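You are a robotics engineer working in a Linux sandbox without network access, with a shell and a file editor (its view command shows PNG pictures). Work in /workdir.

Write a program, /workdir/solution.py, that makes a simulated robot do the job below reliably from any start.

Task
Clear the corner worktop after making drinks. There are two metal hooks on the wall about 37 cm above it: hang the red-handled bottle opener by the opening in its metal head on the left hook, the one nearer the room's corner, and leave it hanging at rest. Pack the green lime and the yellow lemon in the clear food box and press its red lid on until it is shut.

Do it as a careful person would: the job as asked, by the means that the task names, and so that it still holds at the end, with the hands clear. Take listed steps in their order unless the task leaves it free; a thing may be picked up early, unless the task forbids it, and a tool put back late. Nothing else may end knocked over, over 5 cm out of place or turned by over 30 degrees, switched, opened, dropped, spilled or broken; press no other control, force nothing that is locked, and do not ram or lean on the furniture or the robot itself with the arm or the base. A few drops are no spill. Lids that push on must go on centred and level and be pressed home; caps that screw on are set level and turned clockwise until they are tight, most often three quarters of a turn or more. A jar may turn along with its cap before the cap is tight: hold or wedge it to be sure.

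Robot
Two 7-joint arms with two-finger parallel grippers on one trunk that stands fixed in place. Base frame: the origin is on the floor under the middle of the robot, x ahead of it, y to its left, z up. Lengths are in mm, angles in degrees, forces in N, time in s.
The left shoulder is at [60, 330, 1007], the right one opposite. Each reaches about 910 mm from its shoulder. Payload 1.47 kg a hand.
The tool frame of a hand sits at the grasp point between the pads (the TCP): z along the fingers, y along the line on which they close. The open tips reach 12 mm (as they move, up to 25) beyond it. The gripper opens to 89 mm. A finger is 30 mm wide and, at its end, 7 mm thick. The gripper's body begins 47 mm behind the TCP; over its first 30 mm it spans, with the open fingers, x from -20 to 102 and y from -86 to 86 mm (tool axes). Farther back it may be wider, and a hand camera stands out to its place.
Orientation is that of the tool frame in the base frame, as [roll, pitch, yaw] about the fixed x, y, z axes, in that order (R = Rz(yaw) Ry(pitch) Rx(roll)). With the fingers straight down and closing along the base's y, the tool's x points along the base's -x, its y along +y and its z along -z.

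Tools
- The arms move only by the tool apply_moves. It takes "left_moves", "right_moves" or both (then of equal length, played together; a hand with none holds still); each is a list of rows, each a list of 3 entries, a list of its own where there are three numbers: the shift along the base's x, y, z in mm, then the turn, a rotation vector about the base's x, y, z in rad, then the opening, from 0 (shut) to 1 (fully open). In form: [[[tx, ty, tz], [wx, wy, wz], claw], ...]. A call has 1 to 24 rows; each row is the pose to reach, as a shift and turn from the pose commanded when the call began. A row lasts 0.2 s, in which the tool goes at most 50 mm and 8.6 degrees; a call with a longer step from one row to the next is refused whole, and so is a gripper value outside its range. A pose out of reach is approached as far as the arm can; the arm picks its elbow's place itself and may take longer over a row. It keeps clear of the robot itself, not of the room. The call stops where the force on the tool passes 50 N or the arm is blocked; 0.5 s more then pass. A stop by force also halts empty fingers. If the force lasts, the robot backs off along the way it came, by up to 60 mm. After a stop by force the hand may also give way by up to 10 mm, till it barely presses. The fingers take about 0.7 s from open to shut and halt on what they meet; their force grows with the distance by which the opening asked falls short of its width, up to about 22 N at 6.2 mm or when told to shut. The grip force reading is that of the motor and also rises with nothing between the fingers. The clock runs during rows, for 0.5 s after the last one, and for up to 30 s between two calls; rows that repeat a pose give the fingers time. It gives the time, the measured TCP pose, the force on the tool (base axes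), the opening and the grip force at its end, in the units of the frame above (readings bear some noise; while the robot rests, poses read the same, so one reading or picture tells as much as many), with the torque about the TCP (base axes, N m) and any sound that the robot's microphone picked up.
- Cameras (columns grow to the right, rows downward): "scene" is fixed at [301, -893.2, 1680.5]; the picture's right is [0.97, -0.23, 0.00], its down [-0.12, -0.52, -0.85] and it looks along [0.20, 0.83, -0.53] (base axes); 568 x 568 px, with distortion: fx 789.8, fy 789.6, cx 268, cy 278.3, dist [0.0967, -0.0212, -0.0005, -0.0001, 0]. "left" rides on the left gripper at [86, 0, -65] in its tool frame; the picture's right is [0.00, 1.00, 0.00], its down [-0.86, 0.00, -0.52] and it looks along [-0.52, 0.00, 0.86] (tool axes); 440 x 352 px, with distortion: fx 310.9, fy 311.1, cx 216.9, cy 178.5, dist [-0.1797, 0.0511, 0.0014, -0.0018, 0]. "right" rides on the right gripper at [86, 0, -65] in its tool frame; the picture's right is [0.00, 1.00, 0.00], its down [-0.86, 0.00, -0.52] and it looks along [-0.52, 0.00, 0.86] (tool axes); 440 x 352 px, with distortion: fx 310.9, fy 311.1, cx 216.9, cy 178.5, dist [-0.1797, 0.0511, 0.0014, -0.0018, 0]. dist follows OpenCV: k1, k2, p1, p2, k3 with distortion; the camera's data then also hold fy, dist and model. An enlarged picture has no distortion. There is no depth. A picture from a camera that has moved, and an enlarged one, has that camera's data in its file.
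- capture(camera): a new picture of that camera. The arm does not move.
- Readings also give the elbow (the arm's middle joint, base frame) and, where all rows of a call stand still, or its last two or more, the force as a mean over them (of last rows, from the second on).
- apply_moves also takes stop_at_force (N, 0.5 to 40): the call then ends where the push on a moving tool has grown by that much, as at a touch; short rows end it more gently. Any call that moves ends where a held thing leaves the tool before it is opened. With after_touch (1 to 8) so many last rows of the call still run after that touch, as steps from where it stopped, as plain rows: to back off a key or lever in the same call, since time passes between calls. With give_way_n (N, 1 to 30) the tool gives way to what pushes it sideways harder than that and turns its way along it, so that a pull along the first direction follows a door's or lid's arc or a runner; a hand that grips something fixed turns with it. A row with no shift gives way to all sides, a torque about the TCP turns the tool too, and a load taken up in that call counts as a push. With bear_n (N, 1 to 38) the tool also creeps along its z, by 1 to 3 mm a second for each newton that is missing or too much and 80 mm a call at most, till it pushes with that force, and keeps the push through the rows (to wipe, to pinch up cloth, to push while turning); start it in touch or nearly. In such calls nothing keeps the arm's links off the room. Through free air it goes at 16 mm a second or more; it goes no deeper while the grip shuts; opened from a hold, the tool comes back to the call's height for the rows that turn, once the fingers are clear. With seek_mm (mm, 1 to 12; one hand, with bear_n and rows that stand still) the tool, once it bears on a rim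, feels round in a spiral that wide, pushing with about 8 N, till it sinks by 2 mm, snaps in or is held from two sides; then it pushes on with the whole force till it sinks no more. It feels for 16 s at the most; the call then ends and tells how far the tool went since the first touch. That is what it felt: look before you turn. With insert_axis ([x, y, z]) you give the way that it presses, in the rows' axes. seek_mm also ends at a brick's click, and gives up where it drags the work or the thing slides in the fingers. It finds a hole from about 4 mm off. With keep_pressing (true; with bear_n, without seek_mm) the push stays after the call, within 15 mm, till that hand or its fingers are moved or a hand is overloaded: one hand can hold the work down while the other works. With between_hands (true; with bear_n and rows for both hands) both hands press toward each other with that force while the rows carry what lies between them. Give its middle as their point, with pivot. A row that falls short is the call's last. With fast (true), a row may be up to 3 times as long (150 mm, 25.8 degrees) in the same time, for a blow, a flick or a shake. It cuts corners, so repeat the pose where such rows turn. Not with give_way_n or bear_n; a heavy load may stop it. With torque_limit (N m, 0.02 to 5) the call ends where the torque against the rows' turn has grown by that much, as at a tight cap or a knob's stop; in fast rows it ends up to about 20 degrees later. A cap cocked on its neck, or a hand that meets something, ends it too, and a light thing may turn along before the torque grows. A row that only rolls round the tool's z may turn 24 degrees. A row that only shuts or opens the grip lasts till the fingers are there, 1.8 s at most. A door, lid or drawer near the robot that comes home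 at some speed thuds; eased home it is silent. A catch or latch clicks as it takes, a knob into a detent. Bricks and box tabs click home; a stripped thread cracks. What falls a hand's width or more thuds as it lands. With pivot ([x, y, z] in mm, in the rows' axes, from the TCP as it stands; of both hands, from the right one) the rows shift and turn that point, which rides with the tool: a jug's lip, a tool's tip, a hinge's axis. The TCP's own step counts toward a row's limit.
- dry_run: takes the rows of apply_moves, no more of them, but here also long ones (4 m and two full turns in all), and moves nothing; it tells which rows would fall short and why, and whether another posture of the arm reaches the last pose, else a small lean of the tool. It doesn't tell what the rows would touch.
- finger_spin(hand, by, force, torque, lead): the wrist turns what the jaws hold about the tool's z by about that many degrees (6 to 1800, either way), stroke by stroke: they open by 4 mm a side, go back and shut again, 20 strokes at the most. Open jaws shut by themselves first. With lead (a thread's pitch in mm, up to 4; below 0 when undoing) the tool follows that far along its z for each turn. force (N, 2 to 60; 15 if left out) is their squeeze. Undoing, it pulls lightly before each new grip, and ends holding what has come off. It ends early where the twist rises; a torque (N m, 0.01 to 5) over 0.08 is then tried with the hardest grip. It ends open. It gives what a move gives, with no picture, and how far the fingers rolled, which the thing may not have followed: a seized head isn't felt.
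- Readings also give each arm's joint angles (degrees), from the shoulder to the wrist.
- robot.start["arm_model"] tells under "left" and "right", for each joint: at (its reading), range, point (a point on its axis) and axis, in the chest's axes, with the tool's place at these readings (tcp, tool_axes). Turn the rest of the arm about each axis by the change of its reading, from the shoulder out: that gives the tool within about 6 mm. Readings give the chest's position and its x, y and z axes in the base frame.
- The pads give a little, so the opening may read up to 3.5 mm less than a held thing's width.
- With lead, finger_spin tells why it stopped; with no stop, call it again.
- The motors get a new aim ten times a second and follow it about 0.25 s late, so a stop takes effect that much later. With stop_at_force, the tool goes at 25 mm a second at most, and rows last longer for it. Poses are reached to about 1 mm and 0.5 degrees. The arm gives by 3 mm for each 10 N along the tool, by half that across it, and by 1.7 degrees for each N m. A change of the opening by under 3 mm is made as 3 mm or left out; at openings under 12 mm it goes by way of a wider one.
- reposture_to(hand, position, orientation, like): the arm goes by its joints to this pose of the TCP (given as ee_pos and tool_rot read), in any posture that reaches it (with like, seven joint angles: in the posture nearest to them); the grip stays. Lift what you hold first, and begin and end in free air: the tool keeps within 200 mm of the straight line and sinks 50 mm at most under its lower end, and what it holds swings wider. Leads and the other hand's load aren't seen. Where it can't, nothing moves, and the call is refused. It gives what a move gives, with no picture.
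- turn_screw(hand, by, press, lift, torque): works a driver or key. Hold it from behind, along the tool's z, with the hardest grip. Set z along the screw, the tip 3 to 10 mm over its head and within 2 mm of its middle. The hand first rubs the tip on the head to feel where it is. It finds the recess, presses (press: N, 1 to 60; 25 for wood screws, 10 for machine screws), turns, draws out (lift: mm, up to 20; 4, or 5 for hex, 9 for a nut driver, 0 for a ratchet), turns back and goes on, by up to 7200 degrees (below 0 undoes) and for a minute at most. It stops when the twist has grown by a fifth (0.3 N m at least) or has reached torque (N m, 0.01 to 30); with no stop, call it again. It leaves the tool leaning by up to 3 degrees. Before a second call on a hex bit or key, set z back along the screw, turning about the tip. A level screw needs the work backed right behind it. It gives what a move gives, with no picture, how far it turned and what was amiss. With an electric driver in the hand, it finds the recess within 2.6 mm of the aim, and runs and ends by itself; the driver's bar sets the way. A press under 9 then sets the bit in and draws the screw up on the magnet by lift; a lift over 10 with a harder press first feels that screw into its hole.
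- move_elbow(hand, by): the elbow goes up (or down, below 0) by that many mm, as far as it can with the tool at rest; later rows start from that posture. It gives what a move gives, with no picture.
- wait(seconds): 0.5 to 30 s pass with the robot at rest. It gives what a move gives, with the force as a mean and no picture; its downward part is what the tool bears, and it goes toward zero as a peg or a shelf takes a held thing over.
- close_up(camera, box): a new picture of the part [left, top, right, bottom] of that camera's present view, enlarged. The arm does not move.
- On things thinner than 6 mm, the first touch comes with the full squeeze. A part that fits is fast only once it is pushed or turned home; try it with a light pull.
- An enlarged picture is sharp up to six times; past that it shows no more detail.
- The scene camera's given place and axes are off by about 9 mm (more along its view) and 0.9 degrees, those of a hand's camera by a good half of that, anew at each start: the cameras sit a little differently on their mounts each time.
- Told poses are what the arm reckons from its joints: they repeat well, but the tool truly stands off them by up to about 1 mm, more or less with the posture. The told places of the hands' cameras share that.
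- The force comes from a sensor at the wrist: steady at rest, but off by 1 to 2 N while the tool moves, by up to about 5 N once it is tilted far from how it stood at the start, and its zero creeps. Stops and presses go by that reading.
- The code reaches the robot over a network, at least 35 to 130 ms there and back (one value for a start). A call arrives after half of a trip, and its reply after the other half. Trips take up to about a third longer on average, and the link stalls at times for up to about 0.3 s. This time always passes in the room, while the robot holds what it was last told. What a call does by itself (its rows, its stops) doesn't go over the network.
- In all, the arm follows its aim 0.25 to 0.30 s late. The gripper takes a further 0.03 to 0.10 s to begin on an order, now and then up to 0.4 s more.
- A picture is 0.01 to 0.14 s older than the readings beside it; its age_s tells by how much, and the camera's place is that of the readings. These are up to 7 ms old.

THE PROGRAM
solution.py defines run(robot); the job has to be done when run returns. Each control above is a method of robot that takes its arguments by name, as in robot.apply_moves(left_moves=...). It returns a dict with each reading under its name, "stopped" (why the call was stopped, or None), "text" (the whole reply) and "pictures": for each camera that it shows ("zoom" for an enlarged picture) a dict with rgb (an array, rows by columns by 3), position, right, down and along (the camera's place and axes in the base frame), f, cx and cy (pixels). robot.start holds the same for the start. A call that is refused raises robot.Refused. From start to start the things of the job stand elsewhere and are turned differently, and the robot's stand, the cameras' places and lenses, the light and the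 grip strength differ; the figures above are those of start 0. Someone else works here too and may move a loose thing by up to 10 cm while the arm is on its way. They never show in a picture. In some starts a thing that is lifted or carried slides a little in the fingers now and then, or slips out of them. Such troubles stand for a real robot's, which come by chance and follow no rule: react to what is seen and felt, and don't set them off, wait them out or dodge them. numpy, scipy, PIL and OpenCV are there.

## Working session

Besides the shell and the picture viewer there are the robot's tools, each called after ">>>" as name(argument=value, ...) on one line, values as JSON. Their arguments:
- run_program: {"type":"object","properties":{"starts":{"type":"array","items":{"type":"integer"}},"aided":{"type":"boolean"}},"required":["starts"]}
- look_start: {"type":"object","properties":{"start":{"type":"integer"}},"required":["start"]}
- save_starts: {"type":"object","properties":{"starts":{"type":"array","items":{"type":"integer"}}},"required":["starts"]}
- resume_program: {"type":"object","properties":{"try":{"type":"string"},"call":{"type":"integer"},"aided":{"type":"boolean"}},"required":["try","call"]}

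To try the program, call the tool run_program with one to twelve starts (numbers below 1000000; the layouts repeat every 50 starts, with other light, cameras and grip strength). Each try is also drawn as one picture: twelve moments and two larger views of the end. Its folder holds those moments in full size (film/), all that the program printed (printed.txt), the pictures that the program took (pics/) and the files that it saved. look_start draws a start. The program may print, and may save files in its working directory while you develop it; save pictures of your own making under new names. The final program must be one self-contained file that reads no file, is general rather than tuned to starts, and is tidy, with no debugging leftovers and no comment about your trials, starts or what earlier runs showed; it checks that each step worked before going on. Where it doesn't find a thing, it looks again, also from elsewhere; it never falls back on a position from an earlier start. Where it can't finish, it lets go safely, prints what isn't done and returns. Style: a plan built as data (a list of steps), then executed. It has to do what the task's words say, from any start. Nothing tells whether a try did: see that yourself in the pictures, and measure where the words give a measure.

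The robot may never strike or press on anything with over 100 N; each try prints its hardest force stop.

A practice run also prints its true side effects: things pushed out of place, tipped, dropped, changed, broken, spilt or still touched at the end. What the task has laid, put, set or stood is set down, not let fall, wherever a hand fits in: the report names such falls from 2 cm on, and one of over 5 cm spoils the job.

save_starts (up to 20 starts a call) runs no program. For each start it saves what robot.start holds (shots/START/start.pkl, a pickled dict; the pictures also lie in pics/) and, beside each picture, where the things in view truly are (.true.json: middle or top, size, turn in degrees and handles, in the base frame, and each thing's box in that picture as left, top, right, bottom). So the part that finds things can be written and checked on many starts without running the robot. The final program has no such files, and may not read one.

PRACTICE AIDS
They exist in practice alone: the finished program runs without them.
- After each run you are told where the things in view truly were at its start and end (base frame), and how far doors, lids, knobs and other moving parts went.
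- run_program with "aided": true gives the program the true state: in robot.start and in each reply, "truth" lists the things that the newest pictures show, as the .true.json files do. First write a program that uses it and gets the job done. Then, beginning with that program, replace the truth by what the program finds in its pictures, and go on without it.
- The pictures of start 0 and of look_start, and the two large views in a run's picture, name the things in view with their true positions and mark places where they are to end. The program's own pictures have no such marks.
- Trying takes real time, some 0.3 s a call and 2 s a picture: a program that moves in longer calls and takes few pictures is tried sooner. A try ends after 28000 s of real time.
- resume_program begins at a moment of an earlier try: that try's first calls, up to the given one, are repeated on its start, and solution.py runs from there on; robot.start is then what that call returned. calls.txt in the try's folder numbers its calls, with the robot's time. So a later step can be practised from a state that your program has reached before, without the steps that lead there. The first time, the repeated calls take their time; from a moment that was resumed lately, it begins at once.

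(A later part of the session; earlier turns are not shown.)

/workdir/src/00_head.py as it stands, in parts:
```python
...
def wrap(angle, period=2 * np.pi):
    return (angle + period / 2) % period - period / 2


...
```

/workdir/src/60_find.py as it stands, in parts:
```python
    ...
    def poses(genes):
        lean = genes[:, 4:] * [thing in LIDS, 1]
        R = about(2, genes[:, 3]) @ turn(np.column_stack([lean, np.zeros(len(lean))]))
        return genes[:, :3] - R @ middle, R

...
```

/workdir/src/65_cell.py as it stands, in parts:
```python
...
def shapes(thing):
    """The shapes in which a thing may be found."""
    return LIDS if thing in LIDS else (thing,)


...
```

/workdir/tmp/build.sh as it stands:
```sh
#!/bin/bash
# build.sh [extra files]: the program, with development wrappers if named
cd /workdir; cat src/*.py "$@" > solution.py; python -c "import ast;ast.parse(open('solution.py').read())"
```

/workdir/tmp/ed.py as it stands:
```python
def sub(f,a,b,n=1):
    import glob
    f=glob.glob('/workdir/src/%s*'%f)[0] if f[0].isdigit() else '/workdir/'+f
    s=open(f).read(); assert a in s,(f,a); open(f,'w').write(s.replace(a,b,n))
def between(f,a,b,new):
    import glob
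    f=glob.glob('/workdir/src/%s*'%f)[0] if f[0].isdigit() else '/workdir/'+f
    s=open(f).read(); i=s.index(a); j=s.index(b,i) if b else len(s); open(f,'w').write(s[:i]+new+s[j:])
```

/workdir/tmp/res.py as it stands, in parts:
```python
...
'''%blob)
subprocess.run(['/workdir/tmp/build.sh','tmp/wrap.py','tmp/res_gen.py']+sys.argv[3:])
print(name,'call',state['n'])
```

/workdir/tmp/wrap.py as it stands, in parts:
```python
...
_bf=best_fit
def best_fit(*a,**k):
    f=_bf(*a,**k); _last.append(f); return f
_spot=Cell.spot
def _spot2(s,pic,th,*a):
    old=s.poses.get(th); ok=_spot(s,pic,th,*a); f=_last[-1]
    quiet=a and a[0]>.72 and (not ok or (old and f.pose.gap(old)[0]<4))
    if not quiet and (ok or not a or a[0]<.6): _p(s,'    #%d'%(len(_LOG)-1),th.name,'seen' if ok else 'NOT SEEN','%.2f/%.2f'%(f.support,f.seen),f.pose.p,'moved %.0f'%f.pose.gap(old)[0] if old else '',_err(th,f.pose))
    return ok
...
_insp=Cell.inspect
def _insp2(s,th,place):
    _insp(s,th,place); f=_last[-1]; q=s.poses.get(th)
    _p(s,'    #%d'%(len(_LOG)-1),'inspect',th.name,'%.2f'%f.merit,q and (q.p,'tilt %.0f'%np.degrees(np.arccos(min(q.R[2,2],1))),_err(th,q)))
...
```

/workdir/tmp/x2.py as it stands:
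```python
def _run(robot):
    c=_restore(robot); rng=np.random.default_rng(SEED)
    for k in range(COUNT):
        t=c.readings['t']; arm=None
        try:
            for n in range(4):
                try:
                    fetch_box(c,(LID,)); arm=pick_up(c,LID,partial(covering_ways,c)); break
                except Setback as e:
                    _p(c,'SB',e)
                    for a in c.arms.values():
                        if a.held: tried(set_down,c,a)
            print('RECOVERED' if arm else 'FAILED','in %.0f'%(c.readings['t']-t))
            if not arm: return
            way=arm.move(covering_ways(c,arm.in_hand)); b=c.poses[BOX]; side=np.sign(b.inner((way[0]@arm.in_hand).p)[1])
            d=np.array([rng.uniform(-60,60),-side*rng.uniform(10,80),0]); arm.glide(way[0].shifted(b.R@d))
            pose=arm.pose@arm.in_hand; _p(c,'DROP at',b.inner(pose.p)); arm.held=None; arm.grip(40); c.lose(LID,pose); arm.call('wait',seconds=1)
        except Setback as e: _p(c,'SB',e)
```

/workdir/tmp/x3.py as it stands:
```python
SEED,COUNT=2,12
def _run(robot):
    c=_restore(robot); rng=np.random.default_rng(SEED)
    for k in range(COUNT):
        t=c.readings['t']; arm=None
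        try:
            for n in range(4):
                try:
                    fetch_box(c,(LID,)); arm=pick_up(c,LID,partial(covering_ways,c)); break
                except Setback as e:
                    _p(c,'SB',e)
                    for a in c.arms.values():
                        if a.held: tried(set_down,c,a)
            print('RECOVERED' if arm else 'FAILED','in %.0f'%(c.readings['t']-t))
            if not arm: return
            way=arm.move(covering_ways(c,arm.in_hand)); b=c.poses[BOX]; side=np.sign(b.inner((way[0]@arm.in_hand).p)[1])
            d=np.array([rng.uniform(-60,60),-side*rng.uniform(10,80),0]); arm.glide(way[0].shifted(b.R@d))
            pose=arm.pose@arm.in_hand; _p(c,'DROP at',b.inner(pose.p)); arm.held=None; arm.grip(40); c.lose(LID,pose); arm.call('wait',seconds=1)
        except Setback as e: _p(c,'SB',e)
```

View /workdir/runs/046_start25/film.png

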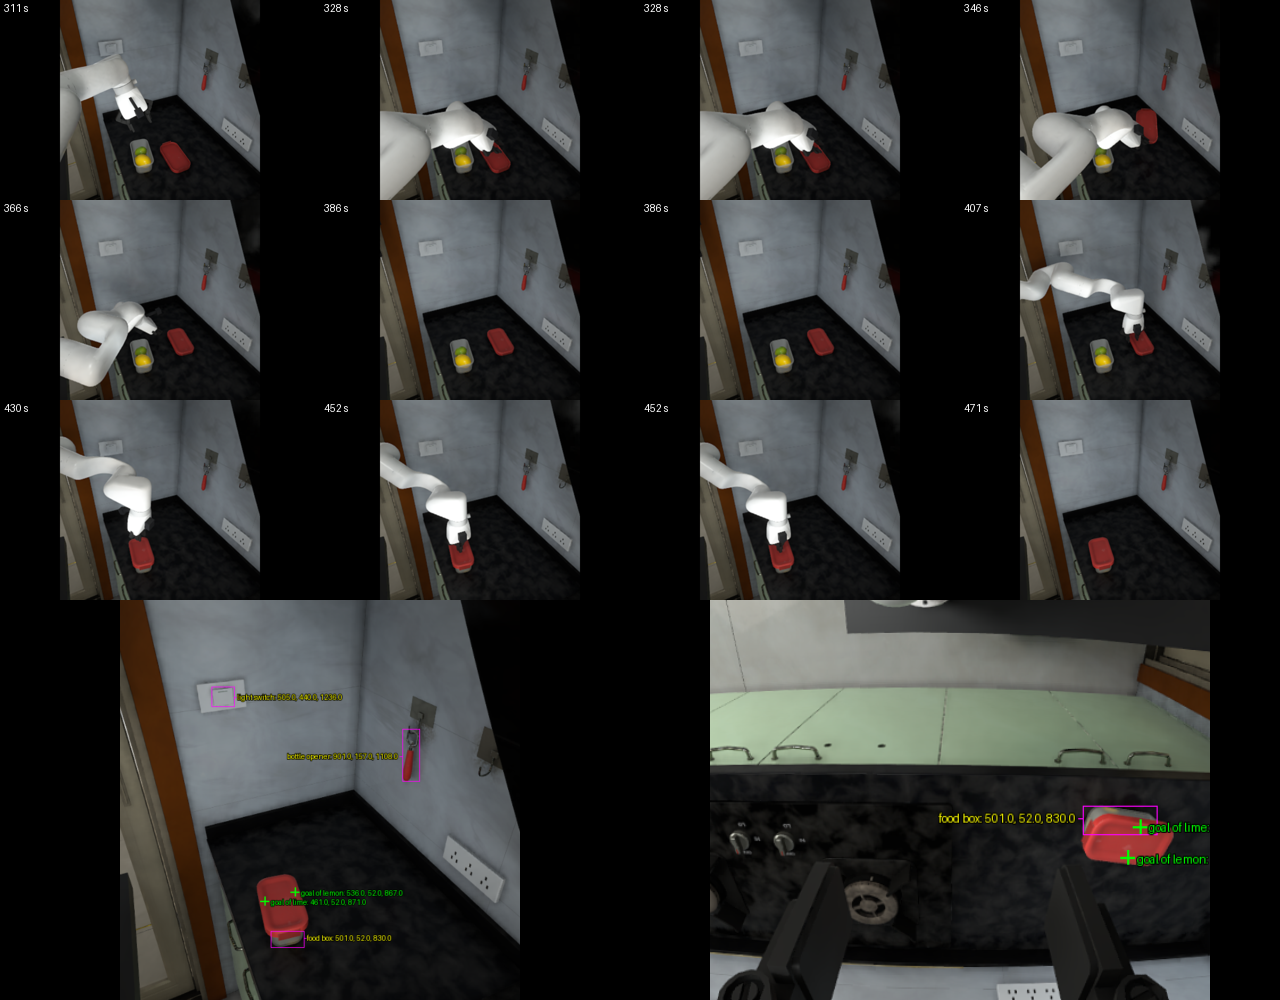

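```bash
cd /workdir/tmp; export OMP_NUM_THREADS=1; cat lg.py | cut -c1-220; python lg.py 046_start25 3,4,5,6 2 2 0.8 1
```

```text
import pickle,time,glob,sys,types
exec(''.join(open(f).read() for f in sorted(glob.glob('/workdir/src/*.py'))))
sys.path.insert(0,'/workdir/tmp'); import geo; from mont import mont
np.set_printoptions(precision=1,suppress=True,linewidth=170)
_s=open('/workdir/tmp/vz.py').read(); exec(_s[_s.index('def trueroom'):_s.index('MOUNTS=')]); exec(_s[_s.index('def rect('):])
BY={t.name:t for t in THINGS+(UPTURNED,)}
def load(run):
    st,L=pickle.load(open(glob.glob(f'/workdir/runs/{run}/log.pkl')[0],'rb')); P=[]
    final={e['side']:Pose(*e['mount']) for e in L}
    for e in L:
        a=FakeArm(e['side']); a.mount=final[e['side']]; p=a.pic(e['data'],e['readings']); p.truth=e['truth']; p.t=e['readings']['t']
        p.room=e['room'] and Pose(*e['room']); p.poses={BY[n]:Pose(*v) for n,v in e['poses'].items()}; p.held=e['held'] and (BY[e['held'][0]],Pose(*e['held'][1:])); P.append(p)
    return st,P
def tp(p,th):
    t=p.truth.get(th.name); return t and level(t['centre'],np.radians(t['yaw']))
def show(run,ids,cols=3,sc=1,g=0.7,overlay=True):
    st,P=load(run); ims=[]
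    for i in ids:
        p=P[i]; items=[(t.parts,q) for t,q in p.poses.items()]+([(p.held[0].parts,p.tool@p.held[1])] if p.held else [])
        im=draw(p,items if overlay else [],sc,g); cv2.putText(im,'#%d %s t=%.0f'%(i,p.arm.side,p.t),(3,12),0,0.45,(0,255,255)); ims.append(im)
    mont(ims,cols,'/workdir/tmp/m1.png',1)
if __name__=='__main__': show(sys.argv[1],eval('['+sys.argv[2]+']'),*(eval(a) for a in sys.argv[3:]))
```

View /workdir/tmp/m1.png

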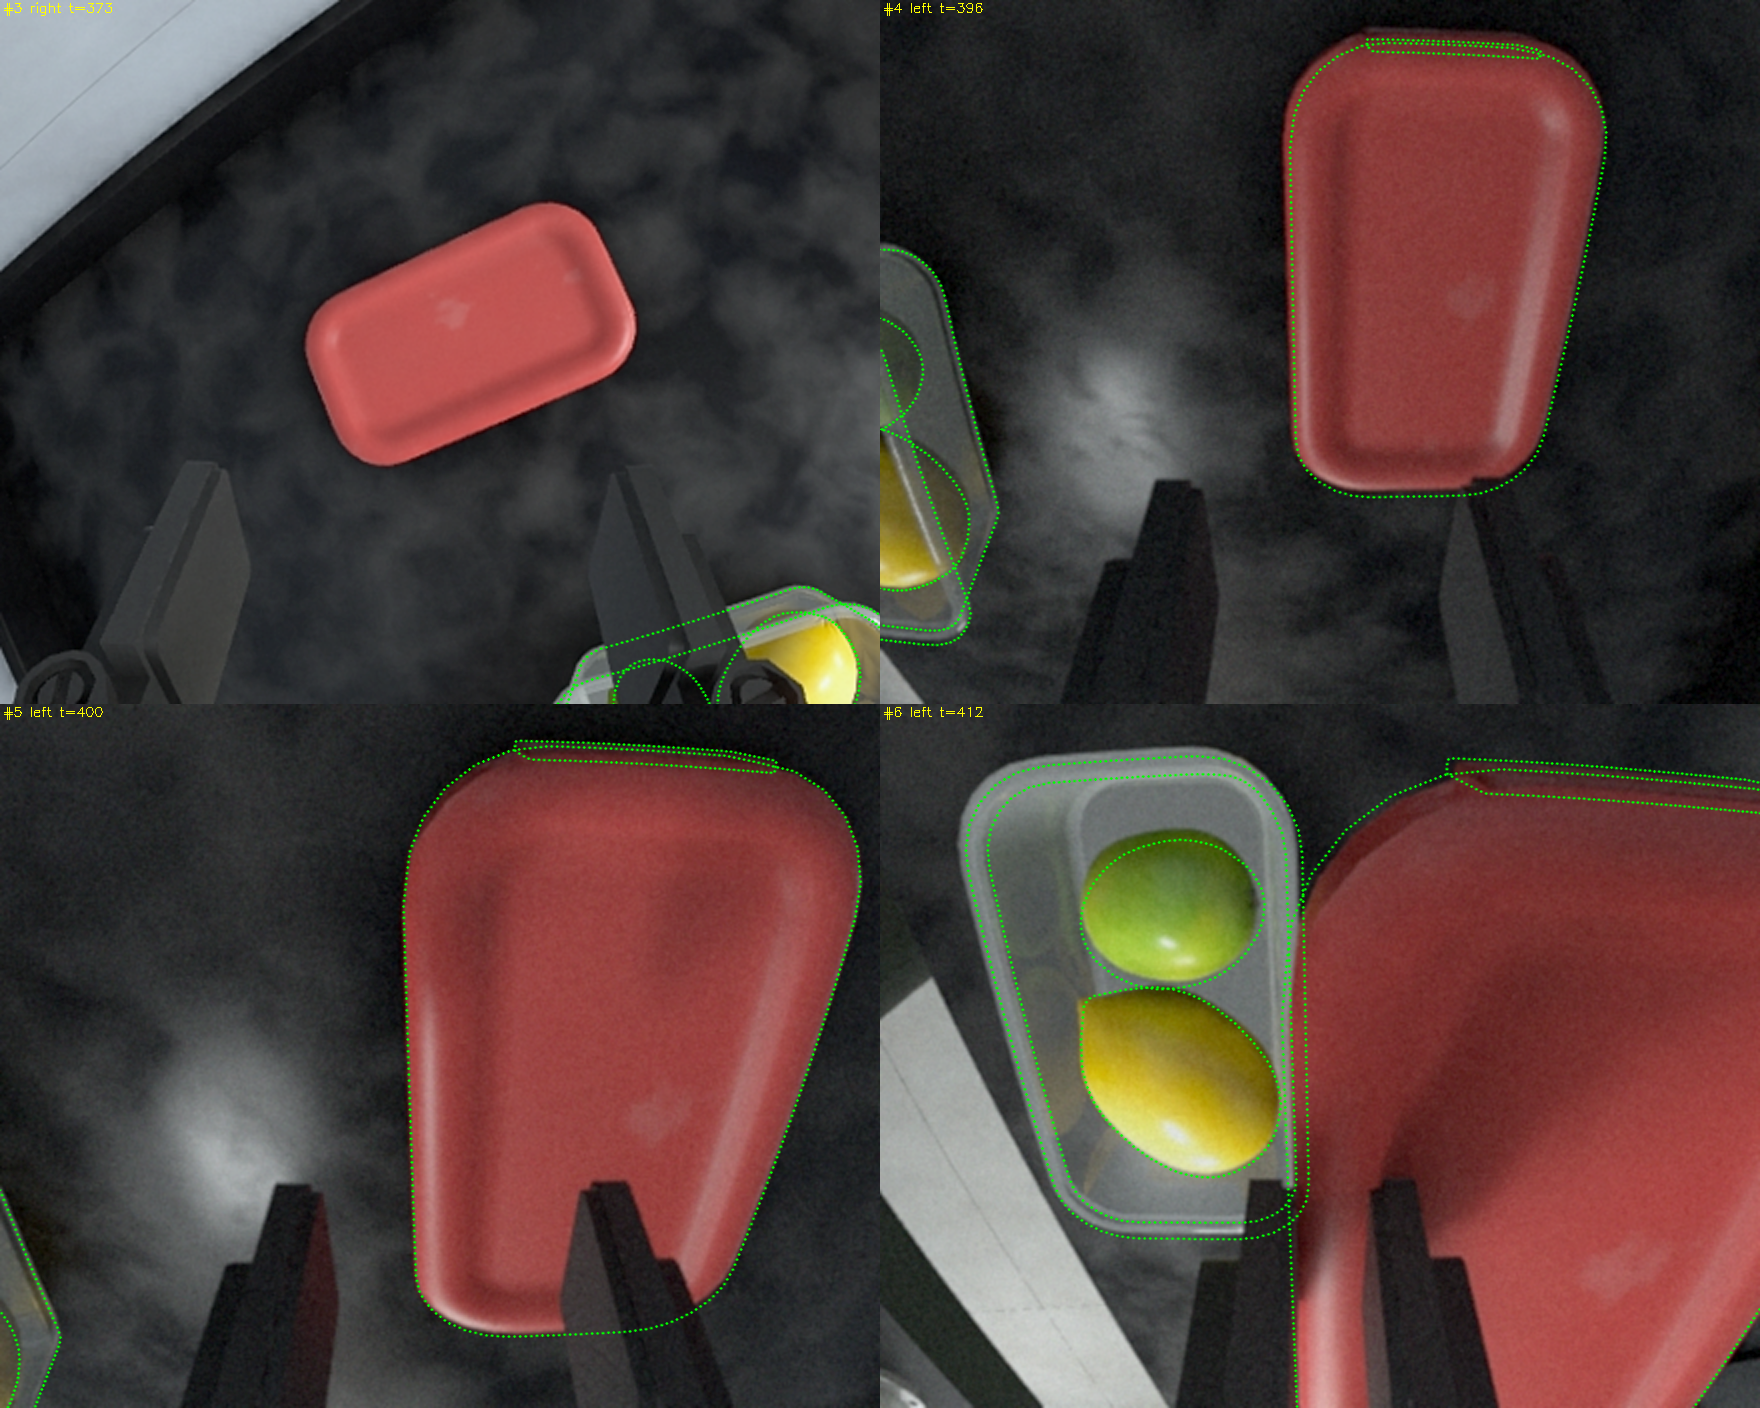

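```bash
cd /workdir/tmp; export OMP_NUM_THREADS=1; python - <<'EOF'
from ed import *
sub('tmp/wrap.py','''    f=_bf(*a,**k); _last.append(f); return f''','''    f=_bf(*a,**k); _last.append(f); _byth[a[1]]=f; return f
_byth={}''')
sub('tmp/wrap.py','ok=_spot(s,pic,th,*a); f=_last[-1]','_byth.clear(); ok=_spot(s,pic,th,*a); f=_byth.get(th) or _last[-1]')
sub('tmp/wrap.py','_insp(s,th,place); f=_last[-1]; q=s.poses.get(th)','_insp(s,th,place); th=next((x for x in shapes(th) if x in s.poses),th); f=_byth.get(th) or _last[-1]; q=s.poses.get(th)')
EOF
(echo "SEED,COUNT=2,12"; cat x2.py) > x3.py; python res.py 038_start25 "put the lid on" tmp/x3.py; cp -r ../src ../old/src_g
```

```text
put the lid on call 149
```

>>> resume_program(try="038_start25", call=149, aided=true)

```text
start 25: the program ran to its end; ended at 1233 s after 511 calls; force stops 0; side effects: none; picture: runs/047_start25/film.png
truly, at the start (base frame, mm): bottle opener middle [774.0, 115.0, 812.0], turned -137.0 degrees; left corner hook top [903.0, 158.0, 1172.0], turned -90.0 degrees; lime middle [514.0, 266.0, 823.0], turned 93.0 degrees; food box middle [504.0, 50.0, 830.0], turned -99.0 degrees; lemon middle [815.0, -137.0, 828.0], turned -86.0 degrees; light switch middle [505.0, 440.0, 1236.0], turned to 6.0 degrees (shut -6.0, open 6.0)
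truly, at the end (base frame, mm): bottle opener middle [901.0, 157.0, 1108.0], turned -175.0 degrees; left corner hook top [903.0, 158.0, 1172.0], turned -90.0 degrees; lime middle [509.0, 81.0, 827.0], turned -2.0 degrees; food box middle [503.0, 50.0, 830.0], turned -98.0 degrees; lemon middle [499.0, 22.0, 833.0], turned -56.0 degrees; lid middle [537.0, 94.0, 863.0], turned 83.0 degrees; light switch middle [505.0, 440.0, 1236.0], turned to 6.0 degrees (shut -6.0, open 6.0)
truly, parts that move: light switch turns from -6 (shut) to 6 (open) degrees: 6 at the start, 6 to 6 on the way, 6 at the end; left pan cupboard door turns from 0 (shut) to 88 (open) degrees: 0 at the start, 0 to 0 on the way, 0 at the end
RECOVERED in 24
RECOVERED in 102
RECOVERED in 74
RECOVERED in 71
RECOVERED in 94
RECOVERED in 51
RECOVERED in 73
RECOVERED in 79
RECOVERED in 65
RECOVERED in 64
RECOVERED in 63
RECOVERED in 76
END real 1299s
```

```bash
cd /workdir/tmp; grep -v "seen [01]\|grasp\|feel left\|bear" ../runs/047_start25/dev.txt | cut -c1-140 | head -90
```

```text
RECOVERED in 24
 302.6 DROP at [-29.6 -61.1 110.3]
 338.1 SET DOWN upturned lid
 349.1 travel right True shunned 0 11s [51. 57. -14. 61. -86. 36. 114.]
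 359.2 let go upturned lid True w 4.8->20.9 [763.6 79.2 846.1] in box [72. -250.7 16.7] [-0.2 -0.1 0.5]
RECOVERED in 102
 411.5 DROP at [37.9 -76. 111.1]
 413.3 ! apply_moves None thud
 423.1 #10 inspect lid 0.97 (array([570.7, 73.4, 841.2]), 'tilt 49', 'err [-0.3 1.4 -0.8] -0°')
 423.1 DRAG lid [90. -1.5 0. ]
 463.1 #14 inspect lid 0.80 (array([634.4, 73.8, 814.3]), 'tilt 3', 'err [0.4 1.8 1.3] 0°')
RECOVERED in 74
 497.2 DROP at [11.6 -30.9 110.5]
 508.5 #19 inspect lid 0.98 (array([568.6, 49.4, 841.5]), 'tilt 47', 'err [-0.4 1.4 0.5] 0°')
 508.5 DRAG lid [89.7 -7.8 0. ]
 551.6 #23 inspect lid 0.76 (array([633. , 47.5, 813.8]), 'tilt 3', 'err [1. 1.5 0.8] -0°')
RECOVERED in 71
 578.6 travel left True shunned 0 7s [49. 22. -22. 89. 9. 71. -74.]
 579.6 DROP at [-37. -78.2 110.7]
 593.0 #28 inspect lid 0.91 (array([563.4, 4. , 841.2]), 'tilt 45', 'err [-0.6 -1. 1.2] -0°')
 593.0 DRAG lid [85.4 -28.3 0. ]
 637.6 #32 inspect lid 0.77 (array([624.6, -14.4, 813.7]), 'tilt 3', 'err [1.6 1.6 0.7] 0°')
RECOVERED in 94
 686.2 DROP at [-26.9 -37.1 111.5]
 698.0 #37 inspect lid 0.98 (array([537.1, 12.2, 861.6]), 'tilt 15', 'err [1.1 -1.8 -1.4] -0°')
RECOVERED in 51
 743.6 DROP at [7. -70.7 110.3]
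 755.2 #42 inspect lid 0.98 (array([563.9, 39.2, 841.6]), 'tilt 48', 'err [-0.1 1.2 0.6] -1°')
 755.2 DRAG lid [88.4 -16.9 0. ]
 799.5 #46 inspect lid 0.80 (array([621.3, 32.4, 814.4]), 'tilt 3', 'err [1.3 1.4 1.4] -0°')
RECOVERED in 73
 828.0 DROP at [-7.2 -34.2 111.4]
 843.1 #51 inspect lid 0.89 (array([565.4, 36.9, 841.3]), 'tilt 47', 'err [1.4 -1.1 0.3] -0°')
 843.1 DRAG lid [88.4 -16.7 0. ]
RECOVERED in 79
 918.6 DROP at [-9.9 -38.5 111. ]
 934.7 #58 inspect lid 0.98 (array([566.3, 35.1, 840.3]), 'tilt 47', 'err [0.3 -0.9 -0.7] -0°')
 934.7 DRAG lid [88.3 -17.5 0. ]
RECOVERED in 65
 993.8 travel right True shunned 0 7s [40. 46. 2. 49. -9. 95. -39.]
 995.0 DROP at [55.7 -34.2 111.2]
1012.2 #65 inspect lid 0.99 (array([581.6, 104.4, 837.7]), 'tilt 40', 'err [0.6 -0.6 -0.3] 0°')
1012.2 DRAG lid [89.3 11.3 0. ]
RECOVERED in 64
1066.2 DROP at [-13.5 -69. 111.2]
1078.1 #72 inspect lid 0.94 (array([563.6, 27.8, 840.1]), 'tilt 49', 'err [0.6 -2.2 -1.9] 0°')
1078.1 DRAG lid [87.7 -20.3 0. ]
RECOVERED in 63
1140.5 DROP at [-19.5 -45.9 110.2]
1150.9 #79 inspect lid 0.96 (array([563.2, 30.4, 841.5]), 'tilt 49', 'err [0.2 -1.6 -0.5] -0°')
1150.9 DRAG lid [88. -18.9 0. ]
RECOVERED in 76
1228.6 travel left True shunned 0 9s [28. 23. 8. 85. -14. 78. 120.]
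1230.0 DROP at [47.6 -27.4 111.5]
END real 1299s
```

```bash
cd /workdir; tmp/build.sh tmp/wrap.py; cat tmp/d
```

```text
#!/bin/bash
# d RUN [from-pattern]: compact dev log
f=/workdir/runs/$1/dev.txt
awk -v p="${2:-STEP hang}" '$0~p{on=1} on' $f | grep -v "^ *\[\|bear 20\|bear 30" | cut -c1-${W:-150}
```

>>> run_program(starts=[2,4,6,8,9,11,12,15,17,19,20,21], aided=true)

```text
start 2: the program ran to its end; ended at 279 s after 156 calls; force stops 0; side effects: none; picture: runs/048_start2/film.png
truly, at the start (base frame, mm): bottle opener middle [522.0, 317.0, 812.0], turned 93.0 degrees; left corner hook top [803.0, 208.0, 1172.0], turned -90.0 degrees; lime middle [650.0, 301.0, 823.0], turned -179.0 degrees; food box middle [621.0, 164.0, 830.0], turned -162.0 degrees; lemon middle [596.0, 3.0, 828.0], turned 97.0 degrees
truly, at the end (base frame, mm): bottle opener middle [796.0, 208.0, 1109.0], turned 178.0 degrees; left corner hook top [803.0, 208.0, 1172.0], turned -90.0 degrees; food box middle [621.0, 162.0, 830.0], turned -162.0 degrees; light switch middle [405.0, 490.0, 1236.0], turned to 6.0 degrees (shut -6.0, open 6.0)
truly, parts that move: light switch turns from -6 (shut) to 6 (open) degrees: 6 at the start, 6 to 6 on the way, 6 at the end
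END real 340s

start 4: the program ran to its end; ended at 295 s after 167 calls; force stops 0; side effects: none; picture: runs/048_start4/film.png
truly, at the start (base frame, mm): bottle opener middle [522.0, 378.0, 812.0], turned -162.0 degrees; left corner hook top [803.0, 208.0, 1172.0], turned -90.0 degrees; lime middle [430.0, 280.0, 823.0], turned 0.0 degrees; food box middle [398.0, 134.0, 830.0], turned -152.0 degrees; lemon middle [685.0, 87.0, 828.0], turned -96.0 degrees; lid middle [459.0, -80.0, 813.0], turned 0.0 degrees
truly, at the end (base frame, mm): bottle opener middle [801.0, 208.0, 1108.0], turned 169.0 degrees; left corner hook top [803.0, 208.0, 1172.0], turned -90.0 degrees; lime middle [425.0, 151.0, 827.0], turned 122.0 degrees; food box middle [396.0, 137.0, 830.0], turned -153.0 degrees; lemon middle [375.0, 129.0, 833.0], turned -100.0 degrees; light switch middle [405.0, 490.0, 1236.0], turned to 6.0 degrees (shut -6.0, open 6.0)
truly, parts that move: left pan cupboard door turns from 0 (shut) to 88 (open) degrees: 0 at the start, 0 to 0 on the way, 0 at the end; light switch turns from -6 (shut) to 6 (open) degrees: 6 at the start, 6 to 6 on the way, 6 at the end
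END real 358s

start 6: the program ran to its end; ended at 317 s after 181 calls; force stops 0; side effects: none; picture: runs/048_start6/film.png
truly, at the start (base frame, mm): bottle opener middle [481.0, 247.0, 812.0], turned 29.0 degrees; lime middle [392.0, 352.0, 823.0], turned 88.0 degrees; food box middle [506.0, 79.0, 830.0], turned -62.0 degrees; lemon middle [733.0, 150.0, 828.0], turned -96.0 degrees; light switch middle [455.0, 490.0, 1236.0], turned to 6.0 degrees (shut -6.0, open 6.0); lid middle [509.0, -80.0, 813.0], turned 0.0 degrees
truly, at the end (base frame, mm): bottle opener middle [851.0, 208.0, 1108.0], turned 165.0 degrees; food box middle [499.0, 75.0, 830.0], turned -61.0 degrees; lemon middle [490.0, 95.0, 833.0], turned -113.0 degrees; light switch middle [455.0, 490.0, 1236.0], turned to 6.0 degrees (shut -6.0, open 6.0)
truly, parts that move: light switch turns from -6 (shut) to 6 (open) degrees: 6 at the start, 6 to 6 on the way, 6 at the end; left pan cupboard door turns from 0 (shut) to 88 (open) degrees: 0 at the start, 0 to 0 on the way, 0 at the end
END real 403s

start 8: the program ran to its end; ended at 279 s after 153 calls; force stops 0; side effects: none; picture: runs/048_start8/film.png
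truly, at the start (base frame, mm): bottle opener middle [679.0, 184.0, 812.0], turned -80.0 degrees; left corner hook top [853.0, 208.0, 1172.0], turned -90.0 degrees; lime middle [555.0, 218.0, 823.0], turned -99.0 degrees; food box middle [532.0, 89.0, 830.0], turned 179.0 degrees; lemon middle [779.0, 111.0, 828.0], turned 0.0 degrees; light switch middle [455.0, 490.0, 1236.0], turned to 6.0 degrees (shut -6.0, open 6.0)
truly, at the end (base frame, mm): bottle opener middle [843.0, 208.0, 1110.0], turned 143.0 degrees; left corner hook top [853.0, 208.0, 1172.0], turned -90.0 degrees; food box middle [531.0, 85.0, 830.0], turned 177.0 degrees; lemon middle [554.0, 82.0, 834.0], turned 48.0 degrees; light switch middle [455.0, 490.0, 1236.0], turned to 6.0 degrees (shut -6.0, open 6.0)
truly, parts that move: light switch turns from -6 (shut) to 6 (open) degrees: 6 at the start, 6 to 6 on the way, 6 at the end
END real 333s

start 9: the program ran to its end; ended at 333 s after 180 calls; force stops 0; side effects: none; picture: runs/048_start9/film.png
truly, at the start (base frame, mm): bottle opener middle [661.0, 279.0, 812.0], turned 52.0 degrees; left corner hook top [903.0, 158.0, 1172.0], turned -90.0 degrees; lime middle [530.0, 230.0, 823.0], turned 0.0 degrees; food box middle [513.0, 46.0, 830.0], turned -136.0 degrees; lemon middle [856.0, 93.0, 828.0], turned -8.0 degrees; light switch middle [505.0, 440.0, 1236.0], turned to 6.0 degrees (shut -6.0, open 6.0)
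truly, at the end (base frame, mm): bottle opener middle [893.0, 157.0, 1110.0], turned -179.0 degrees; left corner hook top [903.0, 158.0, 1172.0], turned -90.0 degrees; lime middle [540.0, 64.0, 827.0], turned -39.0 degrees; food box middle [515.0, 41.0, 830.0], turned -135.0 degrees; lemon middle [494.0, 25.0, 835.0], turned -6.0 degrees; light switch middle [505.0, 440.0, 1236.0], turned to 6.0 degrees (shut -6.0, open 6.0)
truly, parts that move: light switch turns from -6 (shut) to 6 (open) degrees: 6 at the start, 6 to 6 on the way, 6 at the end; right sliding door slides from 0 (shut) to 560 (open) mm: 0 at the start, 0 to 0 on the way, 0 at the end; left pan cupboard door turns from 0 (shut) to 88 (open) degrees: 0 at the start, 0 to 0 on the way, 0 at the end; right pan cupboard door turns from 0 (shut) to 100 (open) degrees: 0 at the start, 0 to 0 on the way, 0 at the end
END real 392s

start 11: the program ran to its end; ended at 298 s after 170 calls; force stops 0; side effects: none; picture: runs/048_start11/film.png
truly, at the start (base frame, mm): bottle opener middle [717.0, 211.0, 812.0], turned -29.0 degrees; left corner hook top [853.0, 158.0, 1172.0], turned -90.0 degrees; lime middle [380.0, 194.0, 823.0], turned -179.0 degrees; food box middle [453.0, 65.0, 830.0], turned 76.0 degrees; lemon middle [807.0, 6.0, 828.0], turned -6.0 degrees; lid middle [509.0, -130.0, 813.0], turned 0.0 degrees
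truly, at the end (base frame, mm): bottle opener middle [845.0, 157.0, 1110.0], turned -177.0 degrees; left corner hook top [853.0, 158.0, 1172.0], turned -90.0 degrees; lime middle [447.0, 33.0, 827.0], turned 177.0 degrees; food box middle [452.0, 67.0, 830.0], turned 76.0 degrees; lemon middle [453.0, 89.0, 833.0], turned 37.0 degrees
truly, parts that move: left pan cupboard door turns from 0 (shut) to 88 (open) degrees: 0 at the start, 0 to 0 on the way, 0 at the end
END real 362s

start 12: the program ran to its end; ended at 303 s after 165 calls; force stops 0; side effects: none; picture: runs/048_start12/film.png
truly, at the start (base frame, mm): bottle opener middle [718.0, 244.0, 812.0], turned -109.0 degrees; left corner hook top [853.0, 158.0, 1172.0], turned -90.0 degrees; lime middle [534.0, 198.0, 823.0], turned -96.0 degrees; food box middle [474.0, 82.0, 830.0], turned -178.0 degrees; lemon middle [693.0, -54.0, 828.0], turned -178.0 degrees
truly, at the end (base frame, mm): bottle opener middle [843.0, 158.0, 1110.0], turned 153.0 degrees; left corner hook top [853.0, 158.0, 1172.0], turned -90.0 degrees; lime middle [507.0, 81.0, 827.0], turned -96.0 degrees; food box middle [476.0, 82.0, 830.0], turned -179.0 degrees; lemon middle [443.0, 79.0, 833.0], turned 129.0 degrees; light switch middle [455.0, 440.0, 1236.0], turned to 6.0 degrees (shut -6.0, open 6.0)
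truly, parts that move: light switch turns from -6 (shut) to 6 (open) degrees: 6 at the start, 6 to 6 on the way, 6 at the end
END real 363s

start 15: the program ran to its end; ended at 306 s after 179 calls; force stops 0; side effects: none; picture: runs/048_start15/film.png
truly, at the start (base frame, mm): bottle opener middle [775.0, 362.0, 812.0], turned 52.0 degrees; left corner hook top [853.0, 158.0, 1172.0], turned -90.0 degrees; lime middle [606.0, 169.0, 823.0], turned -94.0 degrees; food box middle [506.0, 24.0, 830.0], turned 156.0 degrees; lemon middle [660.0, -66.0, 828.0], turned 1.0 degrees; light switch middle [455.0, 440.0, 1236.0], turned to 6.0 degrees (shut -6.0, open 6.0); lid middle [509.0, -130.0, 813.0], turned 0.0 degrees
truly, at the end (base frame, mm): bottle opener middle [844.0, 158.0, 1110.0], turned 160.0 degrees; left corner hook top [853.0, 158.0, 1172.0], turned -90.0 degrees; food box middle [505.0, 21.0, 830.0], turned 157.0 degrees; light switch middle [455.0, 440.0, 1236.0], turned to 6.0 degrees (shut -6.0, open 6.0)
truly, parts that move: light switch turns from -6 (shut) to 6 (open) degrees: 6 at the start, 6 to 6 on the way, 6 at the end
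END real 371s

start 17: the program ran to its end; ended at 396 s after 226 calls; force stops 0; side effects: none; picture: runs/048_start17/film.png
truly, at the start (base frame, mm): bottle opener middle [699.0, 345.0, 812.0], turned 88.0 degrees; left corner hook top [853.0, 158.0, 1172.0], turned -90.0 degrees; lime middle [440.0, 198.0, 823.0], turned -8.0 degrees; food box middle [416.0, 55.0, 830.0], turned -124.0 degrees; lemon middle [734.0, 39.0, 828.0], turned -180.0 degrees; lid middle [509.0, -130.0, 813.0], turned 0.0 degrees
truly, at the end (base frame, mm): bottle opener middle [844.0, 157.0, 1110.0], turned -175.0 degrees; left corner hook top [853.0, 158.0, 1172.0], turned -90.0 degrees; food box middle [412.0, 67.0, 830.0], turned -127.0 degrees; light switch middle [455.0, 440.0, 1236.0], turned to 6.0 degrees (shut -6.0, open 6.0)
truly, parts that move: left pan cupboard door turns from 0 (shut) to 88 (open) degrees: 0 at the start, 0 to 0 on the way, 0 at the end; right pan cupboard door turns from 0 (shut) to 100 (open) degrees: 0 at the start, 0 to 0 on the way, 0 at the end; light switch turns from -6 (shut) to 6 (open) degrees: 6 at the start, 6 to 6 on the way, 6 at the end
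Setback: the lid does not settle on the box.
END real 500s

start 19: the program ran to its end; ended at 389 s after 222 calls; force stops 0; side effects: none; picture: runs/048_start19/film.png
truly, at the start (base frame, mm): bottle opener middle [696.0, 143.0, 812.0], turned -128.0 degrees; left corner hook top [853.0, 158.0, 1172.0], turned -90.0 degrees; lime middle [507.0, 339.0, 823.0], turned -8.0 degrees; food box middle [458.0, 76.0, 830.0], turned -42.0 degrees; lemon middle [722.0, -68.0, 828.0], turned 90.0 degrees
truly, at the end (base frame, mm): bottle opener middle [851.0, 158.0, 1108.0], turned 149.0 degrees; left corner hook top [853.0, 158.0, 1172.0], turned -90.0 degrees; lime middle [480.0, 54.0, 827.0], turned 55.0 degrees; food box middle [454.0, 73.0, 830.0], turned -41.0 degrees; lemon middle [433.0, 92.0, 832.0], turned 98.0 degrees; light switch middle [455.0, 440.0, 1236.0], turned to 6.0 degrees (shut -6.0, open 6.0)
truly, parts that move: right pan cupboard door turns from 0 (shut) to 100 (open) degrees: 0 at the start, 0 to 0 on the way, 0 at the end; light switch turns from -6 (shut) to 6 (open) degrees: 6 at the start, 6 to 6 on the way, 6 at the end
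Setback: the lid slipped out of the hand.
Setback: the fingers did not catch the lid.
END real 485s

start 20: the program ran to its end; ended at 317 s after 175 calls; force stops 0; side effects: none; picture: runs/048_start20/film.png
truly, at the start (base frame, mm): bottle opener middle [709.0, 70.0, 812.0], turned 6.0 degrees; left corner hook top [853.0, 158.0, 1172.0], turned -90.0 degrees; lime middle [527.0, 352.0, 823.0], turned -175.0 degrees; food box middle [454.0, 86.0, 830.0], turned 32.0 degrees; lemon middle [786.0, 153.0, 828.0], turned 89.0 degrees; light switch middle [455.0, 440.0, 1236.0], turned to 6.0 degrees (shut -6.0, open 6.0)
truly, at the end (base frame, mm): bottle opener middle [852.0, 158.0, 1108.0], turned 154.0 degrees; left corner hook top [853.0, 158.0, 1172.0], turned -90.0 degrees; lime middle [486.0, 98.0, 828.0], turned -57.0 degrees; food box middle [453.0, 85.0, 830.0], turned 31.0 degrees; lemon middle [436.0, 73.0, 833.0], turned 87.0 degrees; light switch middle [455.0, 440.0, 1236.0], turned to 6.0 degrees (shut -6.0, open 6.0)
truly, parts that move: light switch turns from -6 (shut) to 6 (open) degrees: 6 at the start, 6 to 6 on the way, 6 at the end; right pan cupboard door turns from 0 (shut) to 100 (open) degrees: 0 at the start, 0 to 0 on the way, 0 at the end
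END real 391s

start 21: the program ran to its end; ended at 374 s after 212 calls; force stops 0; side effects: none; picture: runs/048_start21/film.png
truly, at the start (base frame, mm): bottle opener middle [594.0, 225.0, 812.0], turned 97.0 degrees; left corner hook top [853.0, 158.0, 1172.0], turned -90.0 degrees; lime middle [425.0, 232.0, 823.0], turned 81.0 degrees; food box middle [412.0, 81.0, 830.0], turned -132.0 degrees; lemon middle [710.0, 0.0, 828.0], turned 0.0 degrees; light switch middle [455.0, 440.0, 1236.0], turned to 6.0 degrees (shut -6.0, open 6.0)
truly, at the end (base frame, mm): bottle opener middle [847.0, 156.0, 1109.0], turned -125.0 degrees; left corner hook top [853.0, 158.0, 1172.0], turned -90.0 degrees; food box middle [410.0, 81.0, 830.0], turned -132.0 degrees; light switch middle [455.0, 440.0, 1236.0], turned to 6.0 degrees (shut -6.0, open 6.0)
truly, parts that move: light switch turns from -6 (shut) to 6 (open) degrees: 6 at the start, 6 to 6 on the way, 6 at the end; left pan cupboard door turns from 0 (shut) to 88 (open) degrees: 0 at the start, 0 to 0 on the way, 0 at the end
Setback: the bottle opener slipped out of the hand.
Setback: the bottle opener slipped out of the hand.
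END real 458s
```

```bash
cd /workdir/tmp; cat > sm.sh <<'EOF'
#!/bin/bash
# sm.sh PREFIX: one line for each try
for r in /workdir/runs/$1_start*; do f=$r/dev.txt
echo "$(basename $r | cut -d_ -f2) | $(grep -o 'apply_moves None .*\|wait None .*' $f | cut -d' ' -f3- | tr '\n' ',') | $(grep 'let go l' $f | sed 's/.*let go \([a-z]*\) \([TF]\).*in box \(\[[^]]*\]\).*/\1\2\3/' | tr '\n' ' ') | drag $(grep -c DRAG $f) set $(grep -c 'SET DOWN' $f) near $(grep -c ' near ' $f) ref $(grep -c REFUSED $f) shun $(grep -c 'shunned [1-9]' $f) cf $(grep -c 'cannot follow' $f) ns $(grep -c 'NOT SEEN' $f) bug $(grep -c BUG $f)"
done
EOF
chmod +x sm.sh; ./sm.sh 048; W=140 ./d 048_start17 "STEP put the lid" | head -70
```

```text
start11 | snap, | limeT[-33.2 -3.2 -0.1] lemonT[24.5 -0. 12.4] lidT[0.3 2. 31.1]  | drag 0 set 0 near 0 ref 0 shun 0 cf 0 ns 0 bug 0
start12 | snap, | limeT[31.4 -2.6 -0.8] lemonT[-25.8 -0.8 12.4] lidT[0.5 -2.4 30.6]  | drag 0 set 0 near 0 ref 0 shun 0 cf 0 ns 0 bug 0
start15 | snap, | limeT[-32.1 -2.4 -0.1] lemonT[26.8 0.1 12.4] lidT[0.2 2.3 29.8]  | drag 0 set 0 near 0 ref 0 shun 0 cf 0 ns 0 bug 0
start17 | snap, | limeT[32.2 -2.9 -0.7] lemonT[-22.5 -1.5 12. ] lidT[40. -162. -17.] lidT[0.4 2.3 30.3]  | drag 0 set 1 near 1 ref 0 shun 0 cf 0 ns 0 bug 0
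start19 | snap, | limeT[-31.8 -3.9 0.3] lemonT[27.6 -0.1 12.5] lidT[0.2 3.1 31.1]  | drag 0 set 0 near 0 ref 0 shun 0 cf 0 ns 0 bug 0
start2 | snap, | limeT[30.8 -2.4 0.4] lemonT[-27.1 -1.5 12.5] lidT[0.1 -2.6 30.4]  | drag 0 set 0 near 1 ref 0 shun 0 cf 0 ns 0 bug 0
start20 | snap, | limeT[31.1 -3.7 -0.2] lemonT[-30.6 -1.5 12.6] lidT[0. -2.2 31.9]  | drag 0 set 0 near 0 ref 0 shun 0 cf 0 ns 0 bug 0
start21 | snap, | limeT[32.6 -2.4 -0.5] lemonT[-27.3 -0.4 12. ] lidT[0.5 2.8 31. ]  | drag 0 set 0 near 0 ref 0 shun 0 cf 0 ns 0 bug 0
start4 | snap, | limeT[32.9 -3.3 0.1] lemonT[-26.4 0.3 12.7] lidT[0.4 2.4 31. ]  | drag 0 set 0 near 1 ref 0 shun 0 cf 0 ns 0 bug 0
start6 | snap, | limeT[-32.8 -3.3 -0.2] lemonT[26.8 -1.1 12.2] lidT[0.2 3. 30.2]  | drag 0 set 0 near 0 ref 0 shun 0 cf 0 ns 0 bug 0
start8 | snap, | limeT[-31.9 -3.4 0. ] lemonT[27.3 0.8 11.9] lidT[0.6 -2.3 31.6]  | drag 0 set 0 near 0 ref 0 shun 0 cf 0 ns 0 bug 0
start9 | snap, | limeT[33. -2.7 0.6] lemonT[-25.7 -0.6 12. ] lidT[1.6 -2.9 34.5]  | drag 0 set 0 near 0 ref 0 shun 0 cf 0 ns 0 bug 0
 211.5 STEP put the lid on (real 250s, call 123)
 211.5 grasp lid ('left', [0.06, -0.0, -1.0], 'k0', 'o40') 1.8s
 218.4 #22 lid seen 0.98/0.95 [508.3 -130.9 814.9] moved 2 err [-0.7 -0.9 1.9] -0°
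 223.4 #23 lid seen 0.97/0.91 [507.8 -130.6 814.4] moved 1 err [-1.2 -0.6 1.4] -0°
 230.5 feel left 5.0 [-0.2 0.2 5. ] [494.4 -90.8 842.2] [0.3 0.3 1.2]
 236.2 #24 in hand 0.85 [-10.8 -42.7 29.5] [-0.1 179.9 1.9] w 12.2 err [-2.3 -0.7 -0.1] -0°
 236.2 #24 food box seen 0.95/0.68 [416.1 56.1 829.6] moved 1 err [0.1 0.1 -0.4] -1°
 236.2 #24 lime seen 0.74/0.83 [439.7 79.3 826.9] moved 2 err [1.7 -2.7 -0.1] 1°
 236.2 #24 lemon seen 0.92/0.88 [400.8 36.8 832.1] moved 5 err [-4.2 0.8 -2.9] -15°
 247.6 feel left 4.7 [0.7 -0.5 4.6] [374.1 71.8 898.1] [0.4 0.3 1.3]
 250.4 #25 in hand 0.83 [-10.5 -42.7 30.2] [0. -178.8 -1.9] w 12.2 err [-2. -2.5 -0.5] -0°
 250.4 #25 food box seen 0.94/0.67 [415.6 57.4 829.7] moved 1 err [0.6 -1.6 -0.3] 0°
 250.4 #25 lime seen 0.96/0.82 [439.5 80.9 826.9] moved 0 err [2.5 -3.1 -0.1] 3°
 250.4 #25 lemon seen 0.95/0.88 [397.3 30.6 831.9] moved 8 err [-2.7 -1.4 -0.1] -6°
 260.7 feel left 5.2 [0.8 0. 5.1] [373.7 73.5 899.2] [1.4 -0.5 1. ]
 263.5 #26 in hand 0.83 [-10.4 -42.6 30.3] [-0.2 -178.2 -3. ] w 12.2 err [-1.4 -2.4 -0.5] 0°
 263.5 #26 food box seen 0.93/0.70 [415.2 60.6 829.8] moved 3 err [0.2 -0.4 -0.2] -1°
 263.5 #26 lime seen 0.91/0.87 [439.2 83.8 826.8] moved 0 err [2.2 -2.2 -0.2] 3°
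 263.5 #26 lemon seen 0.95/0.94 [396.4 34.2 831.8] moved 0 err [-2.6 -0.8 -0.2] -6°
 275.0 feel left 5.3 [1.5 -0.8 5. ] [374.5 76.3 899.7] [0.3 0. 1.2]
 277.9 #27 in hand 0.83 [-10.4 -42.6 30. ] [-0.2 -178.2 -4.4] w 12.2 err [-1.7 -2.1 -0.2] 0°
 277.9 #27 food box seen 0.92/0.71 [413.8 62.1 829.7] moved 2 err [0.8 -1.9 -0.3] -0°
 277.9 #27 lime seen 0.89/0.82 [438. 84.8 826.9] moved 0 err [2. -3.2 -0.1] 2°
 277.9 #27 lemon seen 0.96/0.90 [394.8 35.8 831.9] moved 0 err [-2.2 -1.2 -0.1] -7°
 289.0 feel left 5.8 [2.2 -0.7 5.3] [374.3 78. 900.2] [0.8 -0.1 0.9]
Setback: the lid does not settle on the box.
 290.4 SET DOWN lid
 301.1 feel left 11.1 [0. -0.2 11.1] [530. 18.5 844. ] [0.4 0. 0.9]
 302.5 let go lid True w 12.2->28.2 [568.1 -1.3 812.7] in box [40. -162. -17.] [0.9 0.3 1. ]
 310.0 grasp lid ('left', [0.04, 0.04, -1.0], 'k0', 'o40') 1.1s
 323.1 #29 lid seen 0.96/0.94 [572.5 -1.9 814.5] moved 5 err [-0.5 -0.9 1.5] 0°
 327.2 #30 lid seen 0.96/0.91 [573.4 -0.9 814.2] moved 1 err [0.4 0.1 1.2] -0°
 334.3 feel left 5.2 [0.1 -0.3 5.2] [609.2 -21. 843.5] [0.5 0.1 2.3]
 344.7 #31 in hand 0.98 [-12.2 -42.7 29.8] [-179.5 -0.5 0. ] w 12.2 err [-0.3 -0.7 0.3] -0°
 344.7 #31 food box seen 0.93/0.68 [412.3 64.8 829.8] moved 0 err [0.3 -1.2 -0.2] -1°
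 344.7 #31 lime seen 0.92/0.85 [437. 87.2 826.8] moved 3 err [2. -2.8 -0.2] 4°
 344.7 #31 lemon seen 0.95/0.90 [392.9 38.9 831.9] moved 4 err [-2.1 -1.1 -0.1] -7°
 357.0 feel left 5.6 [0.1 0.2 5.6] [369.4 82.3 890.6] [0.6 -0.3 1.6]
 357.0 #32 in hand 0.96 [-12.3 -42.7 30.2] [-179. -0.6 0.4] w 12.2 err [-0.2 -0.5 -0.9] -0°
 358.9 let go lid True w 12.2->24.0 [410.8 66.5 860.1] in box [0.4 2.3 30.3] [0.9 -0.1 1.2]
 364.0 STEP press the lid shut (real 465s, call 210)
 368.8 #34 lid seen 1.00/0.85 [410.9 65.8 860.9] moved 2 err [-1.1 -1.2 -0.1] -1°
 377.4 feel left 6.9 [-0.3 0. 6.9] [411.7 66.4 890.1] [0.5 0. 1.4]
 383.4 ! apply_moves None snap
 391.6 STEP put the food box back (real 496s, call 222)
 391.6 STEP withdraw the hands (real 496s, call 222)
END real 500s
```

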